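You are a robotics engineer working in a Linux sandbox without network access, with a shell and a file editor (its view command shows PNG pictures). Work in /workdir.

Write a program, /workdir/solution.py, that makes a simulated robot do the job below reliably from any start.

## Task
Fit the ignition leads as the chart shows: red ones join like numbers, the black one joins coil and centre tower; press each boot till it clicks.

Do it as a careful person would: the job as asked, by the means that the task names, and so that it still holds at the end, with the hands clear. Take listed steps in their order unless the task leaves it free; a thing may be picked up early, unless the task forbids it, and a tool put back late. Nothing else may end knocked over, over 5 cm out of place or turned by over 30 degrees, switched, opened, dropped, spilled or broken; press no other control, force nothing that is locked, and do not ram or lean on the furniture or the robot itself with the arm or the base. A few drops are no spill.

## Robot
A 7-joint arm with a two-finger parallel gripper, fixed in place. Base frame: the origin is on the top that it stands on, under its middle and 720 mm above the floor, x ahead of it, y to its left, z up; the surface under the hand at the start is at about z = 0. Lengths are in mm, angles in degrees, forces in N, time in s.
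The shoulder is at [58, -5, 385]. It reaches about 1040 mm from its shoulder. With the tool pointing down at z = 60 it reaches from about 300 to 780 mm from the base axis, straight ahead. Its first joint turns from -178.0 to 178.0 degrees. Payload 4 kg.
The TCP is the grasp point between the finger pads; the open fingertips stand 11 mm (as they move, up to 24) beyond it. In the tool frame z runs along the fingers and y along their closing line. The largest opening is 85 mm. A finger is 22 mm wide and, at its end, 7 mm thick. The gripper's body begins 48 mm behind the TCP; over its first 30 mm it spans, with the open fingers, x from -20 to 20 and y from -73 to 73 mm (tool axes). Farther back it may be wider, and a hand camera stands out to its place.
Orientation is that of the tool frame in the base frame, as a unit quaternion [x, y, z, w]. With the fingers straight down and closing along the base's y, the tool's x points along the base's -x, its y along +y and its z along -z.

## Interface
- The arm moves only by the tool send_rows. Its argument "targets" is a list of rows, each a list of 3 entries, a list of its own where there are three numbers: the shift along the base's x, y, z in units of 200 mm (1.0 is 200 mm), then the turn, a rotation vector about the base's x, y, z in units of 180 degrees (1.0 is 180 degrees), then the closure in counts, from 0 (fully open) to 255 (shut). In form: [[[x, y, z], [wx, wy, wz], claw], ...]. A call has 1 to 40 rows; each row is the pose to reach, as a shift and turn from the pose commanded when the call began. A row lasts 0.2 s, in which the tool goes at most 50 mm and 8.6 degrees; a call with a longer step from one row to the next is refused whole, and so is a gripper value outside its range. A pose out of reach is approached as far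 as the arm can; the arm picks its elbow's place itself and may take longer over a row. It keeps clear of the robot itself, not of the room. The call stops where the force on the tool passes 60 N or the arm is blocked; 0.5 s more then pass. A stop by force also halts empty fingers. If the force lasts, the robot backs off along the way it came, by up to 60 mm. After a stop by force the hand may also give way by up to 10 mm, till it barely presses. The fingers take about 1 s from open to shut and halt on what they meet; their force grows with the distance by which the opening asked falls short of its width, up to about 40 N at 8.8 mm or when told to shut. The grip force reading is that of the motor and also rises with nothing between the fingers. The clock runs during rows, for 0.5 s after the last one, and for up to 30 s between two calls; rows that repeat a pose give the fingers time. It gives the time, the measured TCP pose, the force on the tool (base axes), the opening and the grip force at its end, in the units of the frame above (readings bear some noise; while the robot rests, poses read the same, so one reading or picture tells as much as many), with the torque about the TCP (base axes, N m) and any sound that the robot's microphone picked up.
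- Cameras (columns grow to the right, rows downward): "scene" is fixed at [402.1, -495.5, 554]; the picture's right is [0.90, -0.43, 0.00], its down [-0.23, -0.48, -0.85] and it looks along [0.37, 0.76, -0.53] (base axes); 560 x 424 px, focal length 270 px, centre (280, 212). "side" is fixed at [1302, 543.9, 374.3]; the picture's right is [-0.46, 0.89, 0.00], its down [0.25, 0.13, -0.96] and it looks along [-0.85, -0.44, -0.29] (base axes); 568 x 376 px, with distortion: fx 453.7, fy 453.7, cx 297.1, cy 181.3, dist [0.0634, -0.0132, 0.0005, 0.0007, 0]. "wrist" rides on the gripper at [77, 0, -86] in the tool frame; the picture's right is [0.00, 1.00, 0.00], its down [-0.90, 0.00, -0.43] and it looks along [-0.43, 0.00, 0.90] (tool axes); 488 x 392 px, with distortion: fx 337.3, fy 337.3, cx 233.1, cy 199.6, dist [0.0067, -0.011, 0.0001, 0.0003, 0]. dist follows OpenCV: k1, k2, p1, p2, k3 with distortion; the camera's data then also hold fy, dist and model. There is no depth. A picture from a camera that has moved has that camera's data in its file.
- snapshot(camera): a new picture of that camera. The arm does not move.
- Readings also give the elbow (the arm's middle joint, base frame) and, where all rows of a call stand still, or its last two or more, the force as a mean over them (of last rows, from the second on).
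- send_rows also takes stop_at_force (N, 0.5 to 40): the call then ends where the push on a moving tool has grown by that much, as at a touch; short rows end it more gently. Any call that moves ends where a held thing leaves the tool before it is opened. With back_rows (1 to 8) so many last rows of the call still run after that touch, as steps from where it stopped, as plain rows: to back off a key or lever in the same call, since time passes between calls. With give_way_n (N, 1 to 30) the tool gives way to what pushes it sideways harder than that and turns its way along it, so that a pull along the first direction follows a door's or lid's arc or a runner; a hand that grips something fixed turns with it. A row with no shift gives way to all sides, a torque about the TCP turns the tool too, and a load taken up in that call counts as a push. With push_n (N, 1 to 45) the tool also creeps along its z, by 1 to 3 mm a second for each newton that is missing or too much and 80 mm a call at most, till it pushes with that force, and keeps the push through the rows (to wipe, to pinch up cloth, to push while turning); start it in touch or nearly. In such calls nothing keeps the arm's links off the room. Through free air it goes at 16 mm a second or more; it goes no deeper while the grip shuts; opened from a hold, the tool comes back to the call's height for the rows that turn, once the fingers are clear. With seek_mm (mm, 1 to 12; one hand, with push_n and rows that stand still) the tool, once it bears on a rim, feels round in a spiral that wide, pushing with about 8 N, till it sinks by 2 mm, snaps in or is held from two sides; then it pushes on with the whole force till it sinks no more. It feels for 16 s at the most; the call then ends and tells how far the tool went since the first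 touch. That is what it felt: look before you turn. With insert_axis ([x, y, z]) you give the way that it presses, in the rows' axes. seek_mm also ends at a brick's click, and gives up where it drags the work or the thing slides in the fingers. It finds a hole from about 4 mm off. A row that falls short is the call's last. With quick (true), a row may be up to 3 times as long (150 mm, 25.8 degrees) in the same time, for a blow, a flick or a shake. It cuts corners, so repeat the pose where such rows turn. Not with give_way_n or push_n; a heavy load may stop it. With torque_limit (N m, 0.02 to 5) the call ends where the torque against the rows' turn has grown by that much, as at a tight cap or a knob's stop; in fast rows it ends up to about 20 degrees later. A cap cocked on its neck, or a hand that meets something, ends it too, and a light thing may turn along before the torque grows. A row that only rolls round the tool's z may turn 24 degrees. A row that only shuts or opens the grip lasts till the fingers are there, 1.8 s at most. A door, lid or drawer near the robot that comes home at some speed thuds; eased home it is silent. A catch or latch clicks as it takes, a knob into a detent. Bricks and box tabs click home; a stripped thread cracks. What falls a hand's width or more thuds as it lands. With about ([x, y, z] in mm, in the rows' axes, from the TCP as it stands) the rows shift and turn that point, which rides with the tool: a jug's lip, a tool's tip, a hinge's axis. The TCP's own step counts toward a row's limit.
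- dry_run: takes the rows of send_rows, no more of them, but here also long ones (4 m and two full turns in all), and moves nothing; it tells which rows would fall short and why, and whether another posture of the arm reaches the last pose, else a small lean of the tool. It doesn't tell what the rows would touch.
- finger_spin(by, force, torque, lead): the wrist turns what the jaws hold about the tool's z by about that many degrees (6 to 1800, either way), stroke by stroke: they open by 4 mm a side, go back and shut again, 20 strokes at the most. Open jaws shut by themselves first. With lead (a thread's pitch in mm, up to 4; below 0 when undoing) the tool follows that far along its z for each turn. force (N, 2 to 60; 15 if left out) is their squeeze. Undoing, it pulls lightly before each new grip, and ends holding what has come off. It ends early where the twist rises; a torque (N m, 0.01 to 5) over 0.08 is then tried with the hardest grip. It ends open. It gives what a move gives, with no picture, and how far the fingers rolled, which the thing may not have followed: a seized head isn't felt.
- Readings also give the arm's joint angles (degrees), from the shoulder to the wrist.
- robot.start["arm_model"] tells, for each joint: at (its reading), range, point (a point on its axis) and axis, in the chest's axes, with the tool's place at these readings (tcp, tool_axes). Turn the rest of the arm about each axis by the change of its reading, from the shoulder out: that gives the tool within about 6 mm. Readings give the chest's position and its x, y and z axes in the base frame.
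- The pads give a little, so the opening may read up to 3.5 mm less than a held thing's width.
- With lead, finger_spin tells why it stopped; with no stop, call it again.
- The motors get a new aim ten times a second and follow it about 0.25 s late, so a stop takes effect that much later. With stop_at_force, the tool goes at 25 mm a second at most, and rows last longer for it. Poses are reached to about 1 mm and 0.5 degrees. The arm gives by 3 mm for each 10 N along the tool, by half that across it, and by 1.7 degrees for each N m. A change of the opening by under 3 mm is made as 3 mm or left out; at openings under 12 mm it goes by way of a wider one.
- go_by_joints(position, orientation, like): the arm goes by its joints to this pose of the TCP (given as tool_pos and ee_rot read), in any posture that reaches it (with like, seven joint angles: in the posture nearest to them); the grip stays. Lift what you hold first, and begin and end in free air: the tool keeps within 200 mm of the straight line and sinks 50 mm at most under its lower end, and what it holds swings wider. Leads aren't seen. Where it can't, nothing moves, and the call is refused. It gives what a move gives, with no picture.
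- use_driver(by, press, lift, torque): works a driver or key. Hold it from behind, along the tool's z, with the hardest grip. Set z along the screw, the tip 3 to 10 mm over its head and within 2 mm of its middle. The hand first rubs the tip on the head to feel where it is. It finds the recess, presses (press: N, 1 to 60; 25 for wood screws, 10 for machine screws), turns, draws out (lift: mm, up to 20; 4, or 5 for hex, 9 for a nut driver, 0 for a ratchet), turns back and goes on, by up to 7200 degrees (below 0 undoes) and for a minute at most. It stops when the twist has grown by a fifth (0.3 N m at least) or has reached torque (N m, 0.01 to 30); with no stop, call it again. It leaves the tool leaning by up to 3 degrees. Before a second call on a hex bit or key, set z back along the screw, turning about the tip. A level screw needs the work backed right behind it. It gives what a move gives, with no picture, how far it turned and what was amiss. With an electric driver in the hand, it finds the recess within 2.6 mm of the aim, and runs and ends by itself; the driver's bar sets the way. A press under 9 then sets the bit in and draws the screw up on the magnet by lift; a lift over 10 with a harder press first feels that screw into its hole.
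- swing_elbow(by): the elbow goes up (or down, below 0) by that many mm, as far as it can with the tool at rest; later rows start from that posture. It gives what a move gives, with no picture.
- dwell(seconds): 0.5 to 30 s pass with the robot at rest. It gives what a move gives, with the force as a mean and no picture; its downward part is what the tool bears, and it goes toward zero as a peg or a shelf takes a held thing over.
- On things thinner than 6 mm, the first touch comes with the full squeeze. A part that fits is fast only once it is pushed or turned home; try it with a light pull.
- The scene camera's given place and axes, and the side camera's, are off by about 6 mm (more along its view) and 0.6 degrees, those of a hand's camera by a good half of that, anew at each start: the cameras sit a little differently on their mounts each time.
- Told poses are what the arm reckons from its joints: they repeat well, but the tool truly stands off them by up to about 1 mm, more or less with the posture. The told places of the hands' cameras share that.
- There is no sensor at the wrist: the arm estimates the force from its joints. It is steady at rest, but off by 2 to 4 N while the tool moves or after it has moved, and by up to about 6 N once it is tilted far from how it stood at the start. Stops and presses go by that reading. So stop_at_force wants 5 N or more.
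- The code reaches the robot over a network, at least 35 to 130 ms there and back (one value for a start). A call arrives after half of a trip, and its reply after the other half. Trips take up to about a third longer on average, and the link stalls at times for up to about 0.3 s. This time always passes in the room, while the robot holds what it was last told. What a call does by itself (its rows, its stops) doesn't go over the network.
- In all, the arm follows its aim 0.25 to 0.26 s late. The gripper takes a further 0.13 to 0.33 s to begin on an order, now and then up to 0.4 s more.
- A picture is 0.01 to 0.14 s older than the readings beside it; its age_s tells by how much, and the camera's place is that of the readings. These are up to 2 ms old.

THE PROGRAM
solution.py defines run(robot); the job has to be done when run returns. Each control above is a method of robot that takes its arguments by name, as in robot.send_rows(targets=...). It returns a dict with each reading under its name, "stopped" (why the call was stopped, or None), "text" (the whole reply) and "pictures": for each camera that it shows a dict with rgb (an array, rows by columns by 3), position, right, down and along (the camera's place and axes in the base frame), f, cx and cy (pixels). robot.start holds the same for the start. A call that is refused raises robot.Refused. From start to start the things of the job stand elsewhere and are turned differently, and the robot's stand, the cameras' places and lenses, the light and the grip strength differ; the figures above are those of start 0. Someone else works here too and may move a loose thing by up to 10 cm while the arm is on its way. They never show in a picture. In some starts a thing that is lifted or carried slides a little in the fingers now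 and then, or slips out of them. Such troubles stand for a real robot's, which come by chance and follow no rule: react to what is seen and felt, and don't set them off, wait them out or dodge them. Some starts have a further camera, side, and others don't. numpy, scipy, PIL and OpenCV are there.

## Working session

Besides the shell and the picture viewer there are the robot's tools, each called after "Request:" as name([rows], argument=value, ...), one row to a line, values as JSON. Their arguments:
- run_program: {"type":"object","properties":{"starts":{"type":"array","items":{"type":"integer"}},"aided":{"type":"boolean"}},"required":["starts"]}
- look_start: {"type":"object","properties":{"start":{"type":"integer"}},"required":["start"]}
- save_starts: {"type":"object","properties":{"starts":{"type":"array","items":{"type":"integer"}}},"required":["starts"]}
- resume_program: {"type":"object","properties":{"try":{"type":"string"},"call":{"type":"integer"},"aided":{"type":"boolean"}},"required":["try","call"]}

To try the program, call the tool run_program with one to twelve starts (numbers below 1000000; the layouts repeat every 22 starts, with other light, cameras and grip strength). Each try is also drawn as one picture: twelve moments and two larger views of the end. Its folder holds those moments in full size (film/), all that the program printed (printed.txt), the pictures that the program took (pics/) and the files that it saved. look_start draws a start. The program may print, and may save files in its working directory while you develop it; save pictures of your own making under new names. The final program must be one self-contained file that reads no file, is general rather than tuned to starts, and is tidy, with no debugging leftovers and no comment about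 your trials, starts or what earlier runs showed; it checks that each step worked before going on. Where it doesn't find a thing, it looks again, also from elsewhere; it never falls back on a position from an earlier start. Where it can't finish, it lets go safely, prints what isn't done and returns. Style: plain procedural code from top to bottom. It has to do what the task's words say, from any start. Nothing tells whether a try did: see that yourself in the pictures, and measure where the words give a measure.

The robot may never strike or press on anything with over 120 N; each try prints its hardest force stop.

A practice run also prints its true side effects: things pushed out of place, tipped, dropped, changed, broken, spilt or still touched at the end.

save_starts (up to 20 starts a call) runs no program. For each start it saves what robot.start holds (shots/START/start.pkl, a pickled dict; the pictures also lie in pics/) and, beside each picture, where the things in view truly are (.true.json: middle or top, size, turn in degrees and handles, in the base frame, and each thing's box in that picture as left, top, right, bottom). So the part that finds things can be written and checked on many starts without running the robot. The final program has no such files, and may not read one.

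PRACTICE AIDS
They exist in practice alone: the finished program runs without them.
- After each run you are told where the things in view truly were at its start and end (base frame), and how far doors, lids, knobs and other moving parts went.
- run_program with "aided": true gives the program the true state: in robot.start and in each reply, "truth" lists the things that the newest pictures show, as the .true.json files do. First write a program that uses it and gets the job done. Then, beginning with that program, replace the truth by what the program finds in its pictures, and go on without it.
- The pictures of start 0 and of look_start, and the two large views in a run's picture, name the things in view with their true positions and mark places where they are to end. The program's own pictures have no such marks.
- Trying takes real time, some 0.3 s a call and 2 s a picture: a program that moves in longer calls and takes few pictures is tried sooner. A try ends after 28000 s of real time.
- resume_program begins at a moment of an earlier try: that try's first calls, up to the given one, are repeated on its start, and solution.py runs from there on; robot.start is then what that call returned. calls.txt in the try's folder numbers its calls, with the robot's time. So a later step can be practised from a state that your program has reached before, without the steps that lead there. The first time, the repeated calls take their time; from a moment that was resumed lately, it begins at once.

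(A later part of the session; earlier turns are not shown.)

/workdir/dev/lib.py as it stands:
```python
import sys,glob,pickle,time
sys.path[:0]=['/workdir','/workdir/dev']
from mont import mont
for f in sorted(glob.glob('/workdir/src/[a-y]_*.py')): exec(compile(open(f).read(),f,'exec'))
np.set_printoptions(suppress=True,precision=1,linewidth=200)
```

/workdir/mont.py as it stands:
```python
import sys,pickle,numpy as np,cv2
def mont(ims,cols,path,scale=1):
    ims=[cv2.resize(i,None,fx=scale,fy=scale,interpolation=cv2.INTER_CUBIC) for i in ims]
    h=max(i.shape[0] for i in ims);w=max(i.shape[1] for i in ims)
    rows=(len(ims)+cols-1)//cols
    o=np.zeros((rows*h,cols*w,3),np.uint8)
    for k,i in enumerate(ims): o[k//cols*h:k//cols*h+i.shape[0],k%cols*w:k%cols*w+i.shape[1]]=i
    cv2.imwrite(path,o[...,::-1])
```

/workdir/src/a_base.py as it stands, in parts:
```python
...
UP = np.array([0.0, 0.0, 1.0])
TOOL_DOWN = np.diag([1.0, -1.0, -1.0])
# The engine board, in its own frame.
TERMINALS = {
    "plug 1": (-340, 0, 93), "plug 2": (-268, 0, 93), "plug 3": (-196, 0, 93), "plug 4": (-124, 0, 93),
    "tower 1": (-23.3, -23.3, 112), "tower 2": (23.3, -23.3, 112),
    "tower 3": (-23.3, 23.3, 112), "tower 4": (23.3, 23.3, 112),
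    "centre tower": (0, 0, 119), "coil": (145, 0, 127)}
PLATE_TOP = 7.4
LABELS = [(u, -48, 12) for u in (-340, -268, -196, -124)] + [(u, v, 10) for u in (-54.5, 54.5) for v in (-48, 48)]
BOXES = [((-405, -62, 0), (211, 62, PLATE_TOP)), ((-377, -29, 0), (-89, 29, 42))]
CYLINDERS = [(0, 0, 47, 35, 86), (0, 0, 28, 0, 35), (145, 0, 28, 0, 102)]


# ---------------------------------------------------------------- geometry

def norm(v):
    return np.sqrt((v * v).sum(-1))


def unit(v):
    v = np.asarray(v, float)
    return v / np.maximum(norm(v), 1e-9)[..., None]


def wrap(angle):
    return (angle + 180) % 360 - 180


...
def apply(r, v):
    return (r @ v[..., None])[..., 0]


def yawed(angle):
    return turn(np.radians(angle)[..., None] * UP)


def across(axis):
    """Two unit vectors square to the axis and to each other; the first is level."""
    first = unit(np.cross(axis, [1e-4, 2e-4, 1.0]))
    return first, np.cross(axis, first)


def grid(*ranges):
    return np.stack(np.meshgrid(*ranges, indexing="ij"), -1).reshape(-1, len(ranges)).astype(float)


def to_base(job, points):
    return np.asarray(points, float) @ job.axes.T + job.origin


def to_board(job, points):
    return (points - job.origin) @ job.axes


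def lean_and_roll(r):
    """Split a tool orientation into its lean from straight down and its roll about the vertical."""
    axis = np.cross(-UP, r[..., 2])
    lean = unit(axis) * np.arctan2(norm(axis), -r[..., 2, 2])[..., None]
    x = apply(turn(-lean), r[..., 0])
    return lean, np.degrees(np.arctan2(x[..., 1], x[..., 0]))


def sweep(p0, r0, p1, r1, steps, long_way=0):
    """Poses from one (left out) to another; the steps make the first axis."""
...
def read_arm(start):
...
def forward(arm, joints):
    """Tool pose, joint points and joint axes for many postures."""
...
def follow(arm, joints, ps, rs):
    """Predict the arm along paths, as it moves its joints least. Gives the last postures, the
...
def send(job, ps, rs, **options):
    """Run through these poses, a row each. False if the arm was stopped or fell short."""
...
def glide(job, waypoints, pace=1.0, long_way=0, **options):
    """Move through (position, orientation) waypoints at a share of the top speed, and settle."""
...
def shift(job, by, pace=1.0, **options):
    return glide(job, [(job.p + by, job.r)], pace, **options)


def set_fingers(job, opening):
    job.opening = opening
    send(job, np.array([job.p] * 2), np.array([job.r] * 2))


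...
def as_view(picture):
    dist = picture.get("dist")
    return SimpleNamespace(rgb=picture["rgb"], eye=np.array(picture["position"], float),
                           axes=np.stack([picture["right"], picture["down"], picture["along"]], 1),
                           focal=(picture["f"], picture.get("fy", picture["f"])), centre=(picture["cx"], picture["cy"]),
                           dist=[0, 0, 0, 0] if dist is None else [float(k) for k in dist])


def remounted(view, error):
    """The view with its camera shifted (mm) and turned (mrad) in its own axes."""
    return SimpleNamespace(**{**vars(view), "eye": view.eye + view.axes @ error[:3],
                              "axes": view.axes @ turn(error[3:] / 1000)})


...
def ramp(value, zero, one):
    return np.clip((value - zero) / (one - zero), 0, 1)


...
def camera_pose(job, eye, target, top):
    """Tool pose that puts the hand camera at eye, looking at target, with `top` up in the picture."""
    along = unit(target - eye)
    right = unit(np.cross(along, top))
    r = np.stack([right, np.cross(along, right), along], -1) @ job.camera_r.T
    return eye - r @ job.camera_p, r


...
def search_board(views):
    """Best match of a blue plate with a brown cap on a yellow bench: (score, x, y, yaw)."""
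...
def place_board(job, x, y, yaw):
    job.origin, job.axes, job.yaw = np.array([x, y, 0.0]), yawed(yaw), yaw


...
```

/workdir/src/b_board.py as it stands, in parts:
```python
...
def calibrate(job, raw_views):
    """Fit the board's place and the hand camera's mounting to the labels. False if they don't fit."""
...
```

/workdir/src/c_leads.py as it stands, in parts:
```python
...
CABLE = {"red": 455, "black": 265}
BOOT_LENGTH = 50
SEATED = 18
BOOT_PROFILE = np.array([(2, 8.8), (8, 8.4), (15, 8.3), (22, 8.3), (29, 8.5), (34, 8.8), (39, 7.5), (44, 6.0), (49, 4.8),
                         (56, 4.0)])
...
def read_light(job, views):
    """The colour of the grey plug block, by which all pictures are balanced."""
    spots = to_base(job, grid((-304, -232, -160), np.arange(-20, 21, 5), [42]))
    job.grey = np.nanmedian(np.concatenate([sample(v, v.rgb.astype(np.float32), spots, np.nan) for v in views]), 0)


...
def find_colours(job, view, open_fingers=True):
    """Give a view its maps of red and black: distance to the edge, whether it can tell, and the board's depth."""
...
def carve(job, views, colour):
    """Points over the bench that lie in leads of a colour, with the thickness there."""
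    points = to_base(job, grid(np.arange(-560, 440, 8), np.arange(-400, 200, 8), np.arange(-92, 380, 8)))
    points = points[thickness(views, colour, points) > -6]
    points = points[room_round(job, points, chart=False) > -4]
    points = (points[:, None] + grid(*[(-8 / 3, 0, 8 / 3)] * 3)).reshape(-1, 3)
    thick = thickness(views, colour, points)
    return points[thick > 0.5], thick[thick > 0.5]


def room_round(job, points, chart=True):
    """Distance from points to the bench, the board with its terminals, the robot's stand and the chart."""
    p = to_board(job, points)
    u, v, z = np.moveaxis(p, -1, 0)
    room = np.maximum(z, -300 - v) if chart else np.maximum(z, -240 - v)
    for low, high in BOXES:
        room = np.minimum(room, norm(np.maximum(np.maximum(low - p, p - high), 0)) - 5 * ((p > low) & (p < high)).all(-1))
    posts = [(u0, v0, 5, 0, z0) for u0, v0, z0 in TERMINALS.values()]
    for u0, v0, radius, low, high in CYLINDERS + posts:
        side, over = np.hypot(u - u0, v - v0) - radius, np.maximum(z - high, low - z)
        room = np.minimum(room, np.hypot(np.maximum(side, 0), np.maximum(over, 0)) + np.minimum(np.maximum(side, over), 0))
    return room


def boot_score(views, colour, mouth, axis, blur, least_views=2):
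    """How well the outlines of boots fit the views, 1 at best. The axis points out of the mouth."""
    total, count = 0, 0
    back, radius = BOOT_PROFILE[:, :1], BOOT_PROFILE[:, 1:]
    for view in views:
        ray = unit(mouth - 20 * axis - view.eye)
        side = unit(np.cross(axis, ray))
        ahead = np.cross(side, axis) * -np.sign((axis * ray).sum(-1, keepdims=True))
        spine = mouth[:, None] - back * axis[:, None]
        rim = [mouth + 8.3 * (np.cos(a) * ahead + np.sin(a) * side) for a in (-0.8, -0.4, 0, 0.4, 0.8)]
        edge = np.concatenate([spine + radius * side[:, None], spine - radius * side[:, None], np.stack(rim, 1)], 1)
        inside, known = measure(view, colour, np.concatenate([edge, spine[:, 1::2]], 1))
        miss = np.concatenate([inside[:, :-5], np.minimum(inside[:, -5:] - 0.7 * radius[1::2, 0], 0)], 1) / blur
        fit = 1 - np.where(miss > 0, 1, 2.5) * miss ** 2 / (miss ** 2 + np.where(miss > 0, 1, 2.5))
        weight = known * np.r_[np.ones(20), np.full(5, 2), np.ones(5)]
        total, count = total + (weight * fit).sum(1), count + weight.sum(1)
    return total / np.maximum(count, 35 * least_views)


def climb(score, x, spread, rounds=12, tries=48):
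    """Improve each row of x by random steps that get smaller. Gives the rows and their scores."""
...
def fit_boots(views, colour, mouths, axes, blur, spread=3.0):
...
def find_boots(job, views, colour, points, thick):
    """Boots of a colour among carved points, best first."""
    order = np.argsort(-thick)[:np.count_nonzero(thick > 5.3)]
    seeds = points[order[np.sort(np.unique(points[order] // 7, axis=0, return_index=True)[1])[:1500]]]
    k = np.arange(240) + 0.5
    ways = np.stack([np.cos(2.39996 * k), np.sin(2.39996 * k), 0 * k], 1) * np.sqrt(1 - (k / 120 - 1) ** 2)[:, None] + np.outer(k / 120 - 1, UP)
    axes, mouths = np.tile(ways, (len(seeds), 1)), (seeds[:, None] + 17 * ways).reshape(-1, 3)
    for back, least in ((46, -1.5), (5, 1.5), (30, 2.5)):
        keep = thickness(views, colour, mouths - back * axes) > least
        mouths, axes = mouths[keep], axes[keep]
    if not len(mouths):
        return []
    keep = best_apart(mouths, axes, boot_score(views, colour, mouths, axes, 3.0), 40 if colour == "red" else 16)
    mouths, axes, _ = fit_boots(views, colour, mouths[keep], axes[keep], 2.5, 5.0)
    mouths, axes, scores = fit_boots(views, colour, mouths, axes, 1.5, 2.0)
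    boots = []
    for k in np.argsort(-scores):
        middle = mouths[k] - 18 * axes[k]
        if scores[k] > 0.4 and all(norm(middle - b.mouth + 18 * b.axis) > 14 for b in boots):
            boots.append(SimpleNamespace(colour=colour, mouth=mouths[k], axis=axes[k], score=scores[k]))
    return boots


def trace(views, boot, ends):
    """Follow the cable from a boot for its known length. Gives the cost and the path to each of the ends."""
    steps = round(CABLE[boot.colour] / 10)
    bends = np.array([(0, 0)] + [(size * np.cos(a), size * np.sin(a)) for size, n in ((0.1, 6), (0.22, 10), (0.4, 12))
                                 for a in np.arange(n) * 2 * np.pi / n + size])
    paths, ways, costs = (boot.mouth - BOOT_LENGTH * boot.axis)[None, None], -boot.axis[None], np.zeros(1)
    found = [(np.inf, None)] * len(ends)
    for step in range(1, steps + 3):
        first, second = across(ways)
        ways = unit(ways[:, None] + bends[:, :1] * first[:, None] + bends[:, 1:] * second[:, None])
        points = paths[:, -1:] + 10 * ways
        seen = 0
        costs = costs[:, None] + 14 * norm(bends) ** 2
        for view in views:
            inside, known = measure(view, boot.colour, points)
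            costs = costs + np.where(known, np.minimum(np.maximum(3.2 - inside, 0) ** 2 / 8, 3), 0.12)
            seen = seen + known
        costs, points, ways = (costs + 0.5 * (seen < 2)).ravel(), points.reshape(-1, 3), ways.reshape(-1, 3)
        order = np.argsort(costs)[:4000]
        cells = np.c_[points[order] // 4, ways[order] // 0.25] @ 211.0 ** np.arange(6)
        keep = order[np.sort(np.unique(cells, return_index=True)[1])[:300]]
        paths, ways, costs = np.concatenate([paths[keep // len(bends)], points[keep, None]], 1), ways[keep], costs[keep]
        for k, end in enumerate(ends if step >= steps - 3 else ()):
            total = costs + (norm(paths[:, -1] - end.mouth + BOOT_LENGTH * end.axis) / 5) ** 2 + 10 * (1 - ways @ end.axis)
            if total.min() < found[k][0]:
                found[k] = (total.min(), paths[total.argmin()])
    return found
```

View /workdir/m.png

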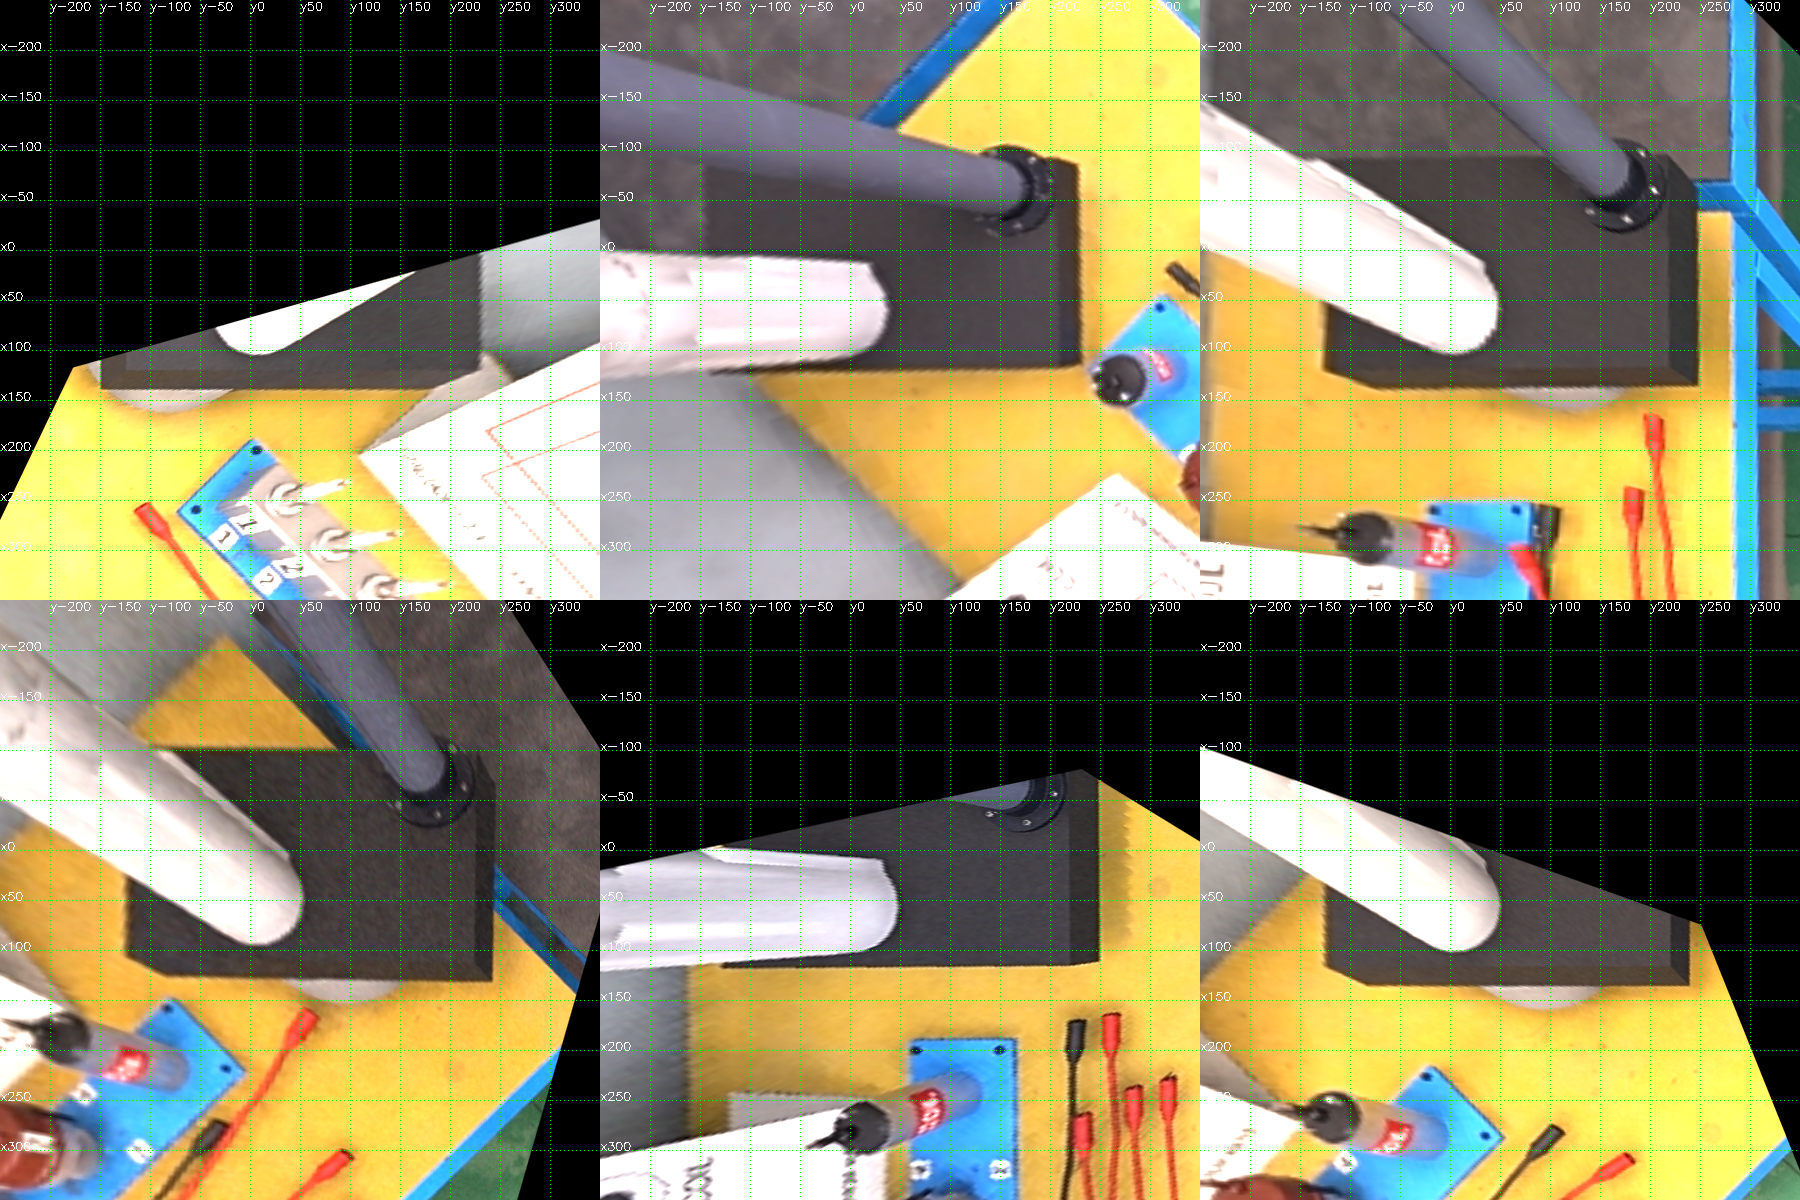

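```bash
cd /workdir && python - <<'E'
s=open('src/a_base.py').read()
s=s.replace('PLATE_TOP = 7.4','PLATE_TOP = 8.5')
a=s.index('TERMINALS = {'); b=s.index('PLATE_TOP =')
s=s[:a]+'''TERMINALS = {
    "plug 1": (-340, 0, 95), "plug 2": (-268, 0, 95), "plug 3": (-196, 0, 95), "plug 4": (-124, 0, 95),
    "tower 1": (-23.3, -23.3, 113), "tower 2": (23.3, -23.3, 113),
    "tower 3": (-23.3, 23.3, 113), "tower 4": (23.3, 23.3, 113),
    "centre tower": (0, 0, 120), "coil": (145, 0, 128)}
'''+s[b:]
s=s.replace('CYLINDERS = [(0, 0, 47, 35, 86), (0, 0, 28, 0, 35), (145, 0, 28, 0, 102)]','''CYLINDERS = [(0, 0, 47, 35, 86), (0, 0, 28, 0, 35), (145, 0, 28, 0, 102)]

# The robot's own stand, in the base frame.
STAND_BOXES = [((-97, -125, 58), (118, 218, 102))]
STAND_CYLINDERS = [(0, 0, 112, 0, 60), (-60, 175, 35, 100, 1200), (60, 0, 60, 100, 440)]''')
open('src/a_base.py','w').write(s)
s=open('src/c_leads.py').read()
a=s.index('def room_round'); b=s.index('def boot_score')
s=s[:a]+'''def distance_to(p, boxes, cylinders):
    room = np.full(p.shape[:-1], 999, np.float32)
    x, y, z = np.float32(np.moveaxis(p, -1, 0))
    gaps = [[np.maximum(a - c, c - b) for a, b, c in zip(low, high, (x, y, z))] for low, high in boxes]
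    gaps += [[np.hypot(x - x0, y - y0) - radius, np.maximum(z - high, low - z)] for x0, y0, radius, low, high in cylinders]
    for gap in gaps:
        room = np.minimum(room, np.sqrt(sum(np.maximum(g, 0) ** 2 for g in gap)) + np.minimum(np.max(gap, 0), 0))
    return room


def room_round(job, points, for_hand=True):
    """Distance from points to the bench, the board and the robot's stand; for the hand also to
    the fitted boots and the space of the chart."""
    p = to_board(job, points)
    posts = [(u, v, 9, 0, z + 20) if for_hand and name in job.fitted else (u, v, 4.5, 0, z)
             for name, (u, v, z) in TERMINALS.items()]
    room = np.minimum(distance_to(p, BOXES, CYLINDERS + posts), distance_to(points, STAND_BOXES, STAND_CYLINDERS))
    if not for_hand:
        return np.minimum(room, np.maximum(p[..., 2], -240 - p[..., 1]))
    chart = np.maximum((75 + 0.5 * p[..., 2] - p[..., 1]) * 0.89, p[..., 2] - 275)
    return np.minimum(np.minimum(room, chart), np.maximum(p[..., 2], -310 - p[..., 1]))


'''+s[b:]
s=s.replace('chart=False','for_hand=False')
s=s.replace('SEATED = 18','SEATED = 19')
s=s.replace('''"""Follow the cable from a boot for its known length. Gives the cost and the path to each of the ends."""''','''"""Follow the cable from a boot for its known length. Gives a cost and a path to each of the
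    ends, and last those of the best way to anywhere."""''')
s=s.replace('''    return found
''','''    return found + [(costs[0], paths[0])]
''')
s+='''

def boot_on(job, name):
    """The boot as it stands when pressed home on a terminal."""
    mouth = to_base(job, TERMINALS[name]) - SEATED * UP
    return SimpleNamespace(colour="black" if name in ("coil", "centre tower") else "red", mouth=mouth, axis=-UP, score=0.8, on=name)


def find_leads(job, views, colour, boots, anchors):
    """Pair boots by their cables; anchors are fitted boots whose other end is still loose."""
    ends = anchors + boots
    traces = [trace(views, end, ends) for end in ends]
    links = sorted((min(traces[i][j][0], traces[j][i][0]) + 0.1 * min(max(traces[i][j][0], traces[j][i][0]), 300)
                    + 100 * (1.8 - ends[i].score - ends[j].score), i, j) for j in range(len(ends)) for i in range(j))
    expected = (4 if colour == "red" else 1) - (sum(boot_on(job, name).colour == colour for name in job.fitted) - len(anchors)) // 2
    leads, free = [], set(range(len(ends)))
    for cost, i, j in links:
        if cost < 300 and i in free and j in free and len(leads) < expected:
            free -= {i, j}
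            path = traces[i][j][1] if traces[i][j][0] < traces[j][i][0] else traces[j][i][1][::-1]
            leads.append(SimpleNamespace(colour=colour, ends=[ends[i], ends[j]], cable=path, cost=cost))
    for i in sorted(free):
        if len(leads) < expected and (ends[i].on or ends[i].score > 0.6 and traces[i][-1][0] < 200):
            leads.append(SimpleNamespace(colour=colour, ends=[ends[i]], cable=traces[i][-1][1], cost=traces[i][-1][0]))
    return leads


def read_scene(job, views, anchors):
    """The leads that are not yet fitted at both ends, and the points of all leads that stand high."""
    leads, high = [], [np.full((1, 3), 9999.0)]
    for colour in CABLE:
        points, thick = carve(job, views, colour)
        high.append(points[(points[:, 2] > 40) & (thick > 1.5)][::2])
        standing = np.array([boot_on(job, name).mouth + 20 * UP for name in TERMINALS if name in job.fitted] + [(0, 0, 9999)])
        boots = [boot for boot in find_boots(job, views, colour, points, thick)
                 if norm(standing - boot.mouth + 20 * boot.axis).min() > 25]
        leads += find_leads(job, views, colour, boots[:14], [anchor for anchor in anchors if anchor.colour == colour])
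    return SimpleNamespace(views=views, leads=leads, high=np.concatenate(high))
'''
s=s.replace('axis=axes[k], score=scores[k]))','axis=axes[k], score=scores[k], on=None))')
open('src/c_leads.py','w').write(s)
E
cat > src/d_plan.py <<'E'


# ---------------------------------------------------------------- planning a grasp and a fit

HEADINGS = np.arange(0, 181, 10.0)
CARRY_HEIGHT = 138
RELEASE_OPENING = 24


def hand_spheres(opening):
    """Spheres (x, y, z, radius) in the tool frame that stand for the hand; the fingertips come first."""
    half, tip = opening / 2, 23.3 - 12.3 * (opening / 85) ** 2.5
    finger = [(x, half + 3.5, tip - 3.5, 3.5) for x in (-8, 0, 8)] + [(x, half + 4.5, tip - 10, 4.5) for x in (-7, 7)]
    finger += [(x, half + 7, tip - back, 7) for x in (-4, 4) for back in (18, 30)]
    finger += [(0, half + 16, -25, 16), (0, 42, -48, 20), (0, 46, -70, 20), (55, 22, -148, 28)]
    body = [(0, 0, -66, 22), (-44, 0, -99, 22), (50, 0, -100, 18), (80, 0, -95, 25)] + [(0, 0, z, 44) for z in range(-115, -330, -50)]
    return np.array([(x, side * y, z, r) for x, y, z, r in finger for side in (-1, 1)] + body)


def hand_at(p, r, opening):
    spheres = hand_spheres(opening)
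    return p[..., None, :] + np.swapaxes(r @ spheres[:, :3].T, -1, -2), spheres[:, 3]


def hand_cost(job, cables, p, r, opening, margin=0.0):
    """What it costs to put the hand at poses: much for nearing rigid things, less for brushing cables."""
    centres, radii = hand_at(p, r, opening)
    rigid = np.maximum(0, margin + 0.35 * radii - (room_round(job, centres) - radii)) / (0.35 * radii + margin + 1)
    soft = np.maximum(0, 8 - (cables.query(centres, distance_upper_bound=55)[0] - radii)) / (8 + radii)
    return 40 * rigid.max(-1) ** 2 + 10 * soft.max(-1) ** 2 + 0.7 * (soft ** 2).sum(-1)


def grip_frame(axis, inward, slant):
    """Tool orientation for a boot: the fingers come along `inward`, leaning toward the mouth by `slant`."""
    c, s = np.cos(np.radians(slant))[..., None], np.sin(np.radians(slant))[..., None]
    x, z = c * axis - s * inward, s * axis + c * inward
    return np.stack([x, np.cross(z, x), z], -1)


def held_mouth(slant, depth):
    """Where a boot's mouth lies in the tool frame when the fingers' corners reach that far past its axis."""
    a = np.radians(slant)
    along = 22 + depth * (1 / np.tan(a) - np.tan(a)) / 2
    return np.stack([-11 + depth * np.sin(a) + along * np.cos(a), 0 * a, 23 - depth * np.cos(a) + along * np.sin(a)], -1)


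def spheres_of(leads, but=None):
    """Spheres along the cables and the boots of leads, but for one boot."""
    spheres = [np.array([[0, 0, 9999, 1]])]
    for lead in leads:
        cable = np.concatenate([lead.cable[:-1] + t * np.diff(lead.cable, axis=0) for t in (0, 0.33, 0.67)])
        if any(end is but for end in lead.ends):
            cable = cable[norm(cable - but.mouth) > 70]
        spheres.append(np.c_[cable, np.full(len(cable), 4)])
        for end in lead.ends:
            if end is not but:
                back = np.arange(5, 50, 4)
                spheres.append(np.c_[end.mouth - np.outer(back, end.axis), np.interp(back, *BOOT_PROFILE.T)])
    return np.concatenate(spheres)


def lying_on(scene, lead):
    """How many other leads lie across this one."""
    count = 0
    own = spheres_of([lead])[1:]
    for other in scene.leads:
        if other is not lead:
            theirs = spheres_of([other])[1:]
            gaps, nearest = cKDTree(own[:, :2]).query(theirs[:, :2])
            if gaps.min() < 6:
                count += ramp((theirs[:, 2] - own[nearest, 2])[gaps < 14].mean(), -1.5, 2.5)
    return count


def list_grasps(job, scene, boot, count):
    """The best ways to take a boot: arrays of pose, slant, mouth in the tool, opening and cost."""
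    roll, slant, depth, opening = grid(np.arange(-180, 180, 12), (45, 35, 55), (6.5, 4), (30, 23)).T
    first, second = across(boot.axis)
    inward = np.outer(np.sin(np.radians(roll)), first) + np.outer(np.cos(np.radians(roll)), second)
    r, mouth = grip_frame(boot.axis, inward, slant), held_mouth(slant, depth)
    p = boot.mouth - apply(r, mouth)
    cost = (1.5 * (slant != 45) + 3 * (depth < 6) + 1.5 * (opening < 30) + 3 * (1 - np.cos(np.radians(roll))) * norm(boot.axis[:2])
            + 40 * np.maximum(0, r[:, 2, 2] + 0.5))
    others = spheres_of(scene.leads, boot)
    tree = cKDTree(others[:, :3])
    for width in (30, 23):
        chosen = np.flatnonzero(opening == width)
        centres, radii = hand_at(p[chosen] - np.array([0, 8, 16, 30])[:, None, None] * inward[chosen], r[chosen], width)
        gaps, nearest = tree.query(centres, k=4)
        gaps = (gaps - others[nearest, 3]).min(-1) - radii
        overlap = (np.maximum(0, 1 + 0.3 * radii - gaps) / np.sqrt(radii)).max((0, 2))
        rigid = np.maximum(0, 0.3 * radii - (room_round(job, centres) - radii)).max((0, 2))
        cost[chosen] += 1.5 * overlap ** 2 + 6 * rigid ** 2
    keep = []
    for k in np.argsort(cost):
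        if len(keep) < count and all(slant[k] != slant[j] or abs(wrap(roll[k] - roll[j])) > 20 for j in keep):
            keep.append(k)
    return [SimpleNamespace(boot=boot, p=p[k], r=r[k], inward=inward[k], slant=slant[k], mouth=mouth[k], depth=depth[k],
                            opening=opening[k], cost=cost[k]) for k in keep]


def seat_pose(job, terminal, heading, slant, mouth):
    """Tool pose with the held boot pressed home; the hand comes along the heading (board frame)."""
    r = grip_frame(-UP, yawed(job.yaw + heading)[..., 0], slant)
    return to_base(job, terminal) - SEATED * UP - apply(r, mouth), r


def way_in(p, r, inward):
    return [(p - 150 * r[..., 2] + 50 * UP, r), (p - 70 * r[..., 2], r), (p - 20 * inward, r), (p, r)]


def way_to_seat(p, r, seat, seat_r, terminal):
    """From just above a grasp to just above a terminal, coming in from the front."""
    over = seat + UP * (SEATED + np.maximum(CARRY_HEIGHT - np.asarray(terminal)[..., 2], 18))[..., None]
    return [(over - 60 * unit(seat_r[..., 2] * (1, 1, 0)), seat_r), (over, seat_r)]


def way_up(p, r):
    return [(p + UP * np.clip(110 - p[..., 2:], 30, 85), r)]


def way_out(seat, r, aside):
    back = seat - 55 * r[..., 2]
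    return [(back, r), (back - 70 * r[..., 2] + aside + 20 * UP, r)]


def path_cost(job, cables, joints, start, waypoints, steps, opening, margin, long_way=0):
    """Cost of going through waypoints, from the room for the hand, the arm and its joints; and the last postures."""
    legs = [sweep(*a, *b, n, long_way if k == 0 else 0) for k, (a, b, n) in enumerate(zip([start] + waypoints, waypoints, steps))]
    ps, rs = [np.concatenate(part) for part in zip(*legs)]
    joints, room, links = follow(job.arm, joints, ps, rs)
    arm = np.maximum(0, 70 - cables.query(links[::2], distance_upper_bound=70)[0]).max((0, 2)) / 70
    low = np.maximum(0, 75 - room_round(job, links[::2, :, 1:])).max((0, 2)) / 25
    hand = hand_cost(job, cables, ps, rs, opening, margin).max(0)
    return hand + 8 * arm ** 2 + 10 * low ** 2 + (np.maximum(0, 16 - room) / 4) ** 2 + 40 * (room < 2), joints


def cable_cost(job, lead, boot, terminal, heading, roll_change):
    """How awkwardly the cable would lie, for each heading of the hand."""
    other = [end for end in lead.ends if end is not boot]
    far = other[0].mouth if other else lead.cable[-1]
    toward = unit(to_board(job, far)[:2] - terminal[:2])
    under = -toward @ (np.cos(np.radians(heading)), np.sin(np.radians(heading)))
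    cost = 25 * np.maximum(0, under - 0.45) ** 2 + ((heading - 90) / 50) ** 2
    if other and other[0].on:
        before = (far - boot.mouth) @ job.axes
        swing = wrap(np.degrees(np.arctan2(toward[1], toward[0]) - np.arctan2(before[1], before[0])))
        return cost + ((roll_change - swing) / 90) ** 2
    tail = np.r_[terminal[:2] + (CABLE[lead.colour] - 75) * toward, 0]
    reach = norm(to_base(job, tail)[:2] - (60, 0))
    return (cost + (max(0, 280 - reach) / 25) ** 2 + (max(0, reach - 680) / 25) ** 2 + (max(0, -215 - tail[1]) / 15) ** 2
            + (max(0, tail[1] + 70) / 30) ** 2 + (max(0, abs(tail[0] + 90) - 290) / 25) ** 2)


def cables_apart_from(scene, lead):
    return cKDTree(scene.high[cKDTree(spheres_of([lead])[:, :3]).query(scene.high)[0] > 16])


def plan_fit(job, scene, leads, names):
    """The cheapest way to take a loose boot of one of these leads and press it on one of these terminals."""
    options, cables = [], cKDTree(scene.high)
    for lead in leads:
        others = cables_apart_from(scene, lead)
        buried = 7 * lying_on(scene, lead) + 6 * (len(lead.ends) < 2) + job.urge(scene, lead)
        for boot in [end for end in lead.ends if not end.on]:
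            shunned = 12 * sum(norm(boot.mouth - place) < 15 for place in job.failed_at) + 30 * max(0, 0.7 - boot.score)
            for grasp in list_grasps(job, scene, boot, 3 if len(leads) > 1 else 8):
                for name in names:
                    terminal = np.array(TERMINALS[name], float)
                    seats, rs = seat_pose(job, terminal, HEADINGS, np.array(grasp.slant), grasp.mouth)
                    roll_change = wrap(lean_and_roll(rs)[1] - lean_and_roll(grasp.r)[1])
                    costs = (grasp.cost + buried + shunned + cable_cost(job, lead, boot, terminal, HEADINGS, roll_change)
                             + seat_cost(job, name, others, seats, rs))
                    options += [SimpleNamespace(lead=lead, grasp=grasp, name=name, heading=h, seat=s, seat_r=r, cost=c)
                                for h, s, r, c in zip(HEADINGS, seats, rs, costs)]
    options.sort(key=lambda option: option.cost)
    best = None
    for batch in [options[k:k + 120] for k in range(0, len(options), 120)]:
        if best and batch[0].cost > best.cost:
            break
        p, r, inward = [np.array([getattr(option.grasp, key) for option in batch]) for key in ("p", "r", "inward")]
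        seat, seat_r = [np.array([getattr(option, key) for option in batch]) for key in ("seat", "seat_r")]
        terminal = np.array([TERMINALS[option.name] for option in batch])
        others = cables_apart_from(scene, leads[0]) if len(leads) == 1 else cables
        for long_way in (0, 1):
            entry = way_in(p, r, inward)
            coming, joints = path_cost(job, cables, job.joints, (job.p, job.r), entry[:2], (10, 2), 60, 8, long_way)
            joints, room, _ = follow(job.arm, joints, p[None], r[None])
            lift = way_up(p, r)
            carrying, joints = path_cost(job, others, joints, entry[-1], lift + way_to_seat(p, r, seat, seat_r, terminal), (1, 8, 2), 17, 3)
            leaving, _ = path_cost(job, others, joints, (seat, seat_r), [(seat, seat_r)] + way_out(seat, seat_r, 0), (1, 2, 2), RELEASE_OPENING, 0)
            costs = np.array([option.cost for option in batch]) + coming + carrying + leaving + 2 * long_way + (np.maximum(0, 16 - room) / 4) ** 2
            if best is None or costs.min() < best.cost:
                k = costs.argmin()
                best = SimpleNamespace(**{**vars(batch[k]), "cost": costs[k], "long_way": long_way,
                                          "parts": (batch[k].grasp.cost, batch[k].cost, coming[k], carrying[k], leaving[k], room[k])})
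    return best


def seat_cost(job, name, cables, seats, rs):
    return hand_cost(job, cables, seats - 2 * UP, rs, RELEASE_OPENING, 1)
E
cat > src/e_work.py <<'E'


# ---------------------------------------------------------------- looking

HOME = (-80, -200, 420)
SURVEY = [((130, -150, 530), (0, -100, 20)), ((-90, -20, 610), (-90, -90, 0)),
          ((-300, -150, 530), (-170, -100, 20)), ((-90, -380, 450), (-90, -90, 50))]
SECOND_SURVEY = [((120, -300, 480), (20, -100, 40)), ((-290, -300, 480), (-200, -100, 40)), ((-90, -200, 640), (-90, -110, 0))]
LABEL_VIEWS = [((20, -60, 350), (-20, -10, 0), -30), ((-10, -200, 280), (-40, 0, 40), -90), ((-200, -60, 350), (-150, -10, 0), -150)]


def travel(job, p, r):
    """Move through free air, rolling the hand whichever way suits the joints."""
    rooms = [follow(job.arm, job.joints, *sweep(job.p, job.r, p[None], r[None], 24, way))[1][0] for way in (0, 1)]
    return glide(job, [(p, r)], long_way=int(rooms[0] < 5 and rooms[1] > rooms[0] + 5))


def go_home(job):
    """Rise, go above the loose leads, open the hand and take up an easy posture."""
    p, r = to_base(job, HOME), yawed(job.yaw - 90) @ TOOL_DOWN
    if job.p[2] < 330:
        glide(job, [(np.r_[0.75 * job.p[:2] + 0.25 * p[:2], 370], sweep(job.p, job.r, p, r, 4)[1][0])])
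    job.opening = 85
    travel(job, p, r)
    easy = np.array([[np.degrees(np.arctan2(p[1], p[0] - 60)), 30, 0, 90, 0, 60, 0]])
    p0, r0 = forward(job.arm, easy)[:2]
    easy = follow(job.arm, easy, *sweep(p0, r0, p[None], r0, 10))[0][0]
    easy[6] = wrap(job.yaw - 90 - lean_and_roll(r0)[1][0])
    if np.abs(job.joints - easy).max() > 15:
        try:
            note_reply(job, job.robot.go_by_joints(position=p.tolist(), orientation=Rotation.from_matrix(r).as_quat().tolist(), like=easy.tolist()))
            job.p, job.r = job.at, job.at_r
        except job.robot.Refused:
            pass


def snap(job):
    return as_view(job.robot.snapshot(camera="wrist")["pictures"]["wrist"])


def look(job, open_fingers=True):
    return find_colours(job, remounted(snap(job), job.mount_error), open_fingers)


def aim(job, eye, target, top=-90):
    """Point the hand camera at a place on the board, from as near to `eye` as the arm easily gets."""
    eye, target = to_base(job, eye), to_base(job, target)
    inward, turned = grid(np.arange(0, 241, 30), (0, -25, 25)).T
    eyes = eye - np.outer(inward, unit(np.r_[eye[:2] - (60, 0), 0]))
    p, r = camera_pose(job, eyes, target - np.outer(inward / 4, unit(np.r_[target[:2] - (60, 0), 0])), yawed(job.yaw + top + turned)[..., 0])
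    room = follow(job.arm, job.joints, *sweep(job.p, job.r, p, r, 8))[1]
    k = np.argmin(inward + np.abs(turned) * 3 + 30 * np.maximum(0, 14 - room))
    glide(job, [(p[k], r[k])])


def survey(job, places):
    views = []
    for eye, target in places:
        aim(job, eye, target)
        views.append(look(job))
    return views


def find_board(job):
    """Find the board, and measure it and the hand camera. Gives the views of the first survey."""
    views = [as_view(picture) for picture in job.robot.start["pictures"].values()]
    shift(job, UP * (HOME[2] - job.p[2]))
    for attempt in range(3):
        score, *place = search_board(views)
        if score > 0.6:
            place_board(job, *place)
            go_home(job)
            raw = []
            for spec in LABEL_VIEWS + SURVEY:
                aim(job, *spec)
                raw.append(snap(job))
            if calibrate(job, raw):
                views = [remounted(view, job.mount_error) for view in raw]
                read_light(job, views)
                return views
        for bearing in (-70, -35, 0, 35, 70):
            travel(job, yawed(bearing) @ (400 + 60 * attempt, 0, 500), yawed(bearing) @ TOOL_DOWN)
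            views.append(snap(job))
    return None


# ---------------------------------------------------------------- taking a boot

def look_closely(job, scene, plan):
    """Look at the chosen boot from near, ending in front of it. False if it is not where it was."""
    grasp, cables = plan.grasp, cKDTree(scene.high)
    far, near = way_in(grasp.p, grasp.r, grasp.inward)[:2]
    if not glide(job, [far], long_way=plan.long_way):
        return False
    views = []
    for side in (-1, 1):
        back, aside = grid((70, 110, 150), (65, 40)).T
        p = grasp.p - np.outer(back, grasp.r[:, 2]) + np.outer(side * aside, grasp.r[:, 1])
        r = np.tile(grasp.r, (len(p), 1, 1))
        cost = path_cost(job, cables, job.joints, (job.p, job.r), [(p, r)], (3,), 85, 10)[0] + back / 40 - aside / 25
        if cost.min() < 8 and glide(job, [(p[cost.argmin()], grasp.r)]):
            views.append(look(job))
    if not glide(job, [near]):
        return False
    views.append(look(job))
    boot = grasp.boot
    views += scene.views if len(views) < 3 else []
    starts = np.tile(boot.mouth, (6, 1)) + np.r_[np.zeros((2, 3)), 5 * np.r_[np.eye(3)[:2], -np.eye(3)[:2]]]
    mouths, axes, _ = fit_boots(views, boot.colour, starts, np.tile(boot.axis, (6, 1)), 2.0, 4.0)
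    mouths, axes, scores = fit_boots(views, boot.colour, mouths, axes, 0.9, 1.2)
    k = scores.argmax()
    job.dbg = (len(views), scores[k], mouths[k] - boot.mouth)
    if scores[k] < 0.4 or norm(mouths[k] - boot.mouth) > 14 or axes[k] @ boot.axis < 0.9:
        return False
    boot.mouth, boot.axis = mouths[k], axes[k]
    if boot.mouth[2] < 10.5 and abs(boot.axis[2]) < 0.06 and room_round(job, boot.mouth) < 11:
        boot.axis = unit(boot.axis * (1, 1, 0))
        boot.mouth[2] = 8.5
    grasp.inward = unit(grasp.inward - (grasp.inward @ boot.axis) * boot.axis)
    grasp.r = grip_frame(boot.axis, grasp.inward, np.array(grasp.slant))
    grasp.p = boot.mouth - grasp.r @ grasp.mouth
    return True


def holding(job):
    return 14.5 < job.reply["width"] < 19.5


def take(job, grasp):
    """Close the fingers on the boot. False if they met something or didn't get it."""
    set_fingers(job, grasp.opening)
    if not glide(job, [(grasp.p - 20 * grasp.inward, grasp.r)], 0.5):
        return False
    miss = job.p - job.at
    glide(job, [(grasp.p + miss, grasp.r)], 0.15, stop_at_force=9)
    if (grasp.p - job.at) @ grasp.inward > 3:
        return False
    held = job.at_r.T @ (grasp.boot.mouth - job.at), job.at_r.T @ grasp.boot.axis
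    job.mouth, job.slant = held[0] * (1, 0, 1), np.degrees(np.arctan2(held[1][2], held[1][0]))
    set_fingers(job, 0)
    return holding(job)


def see_held(job, colour):
    """How the boot lies between the fingers: mouth x and z in the tool frame, slant, and how well that fits."""
    view = look(job, open_fingers=False)

    def score(x):
        a = np.radians(x[:, 2])
        axis = np.stack([np.cos(a), 0 * a, np.sin(a)], 1)
        mouth = np.stack([x[:, 0], 0 * a, x[:, 1]], 1) + 22 * axis
        return boot_score([view], colour, job.at + mouth @ job.at_r.T, axis @ job.at_r.T, 0.8, 1)

    a = np.radians(job.slant)
    expected = np.array([job.mouth[0] - 22 * np.cos(a), job.mouth[2] - 22 * np.sin(a), job.slant])
    x, scores = climb(score, expected + np.outer((0, -4, 4, -8, 8), (np.cos(a), np.sin(a), 0)), np.array((3, 3, 8)), rounds=20)
    x = x[scores.argmax()]
    a = np.radians(x[2])
    return np.array([x[0] + 22 * np.cos(a), x[1] + 22 * np.sin(a), x[2], scores.max(), score(expected[None])[0]])


# ---------------------------------------------------------------- pressing it on

SEARCH = [(0, 0), (3, 0), (-3, 0), (6, 0), (-6, 0), (0, 3), (0, -3), (3, 3.5), (-3, -3.5), (3, -3.5), (-3, 3.5), (9, 0), (-9, 0)]


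def nudge(job, p):
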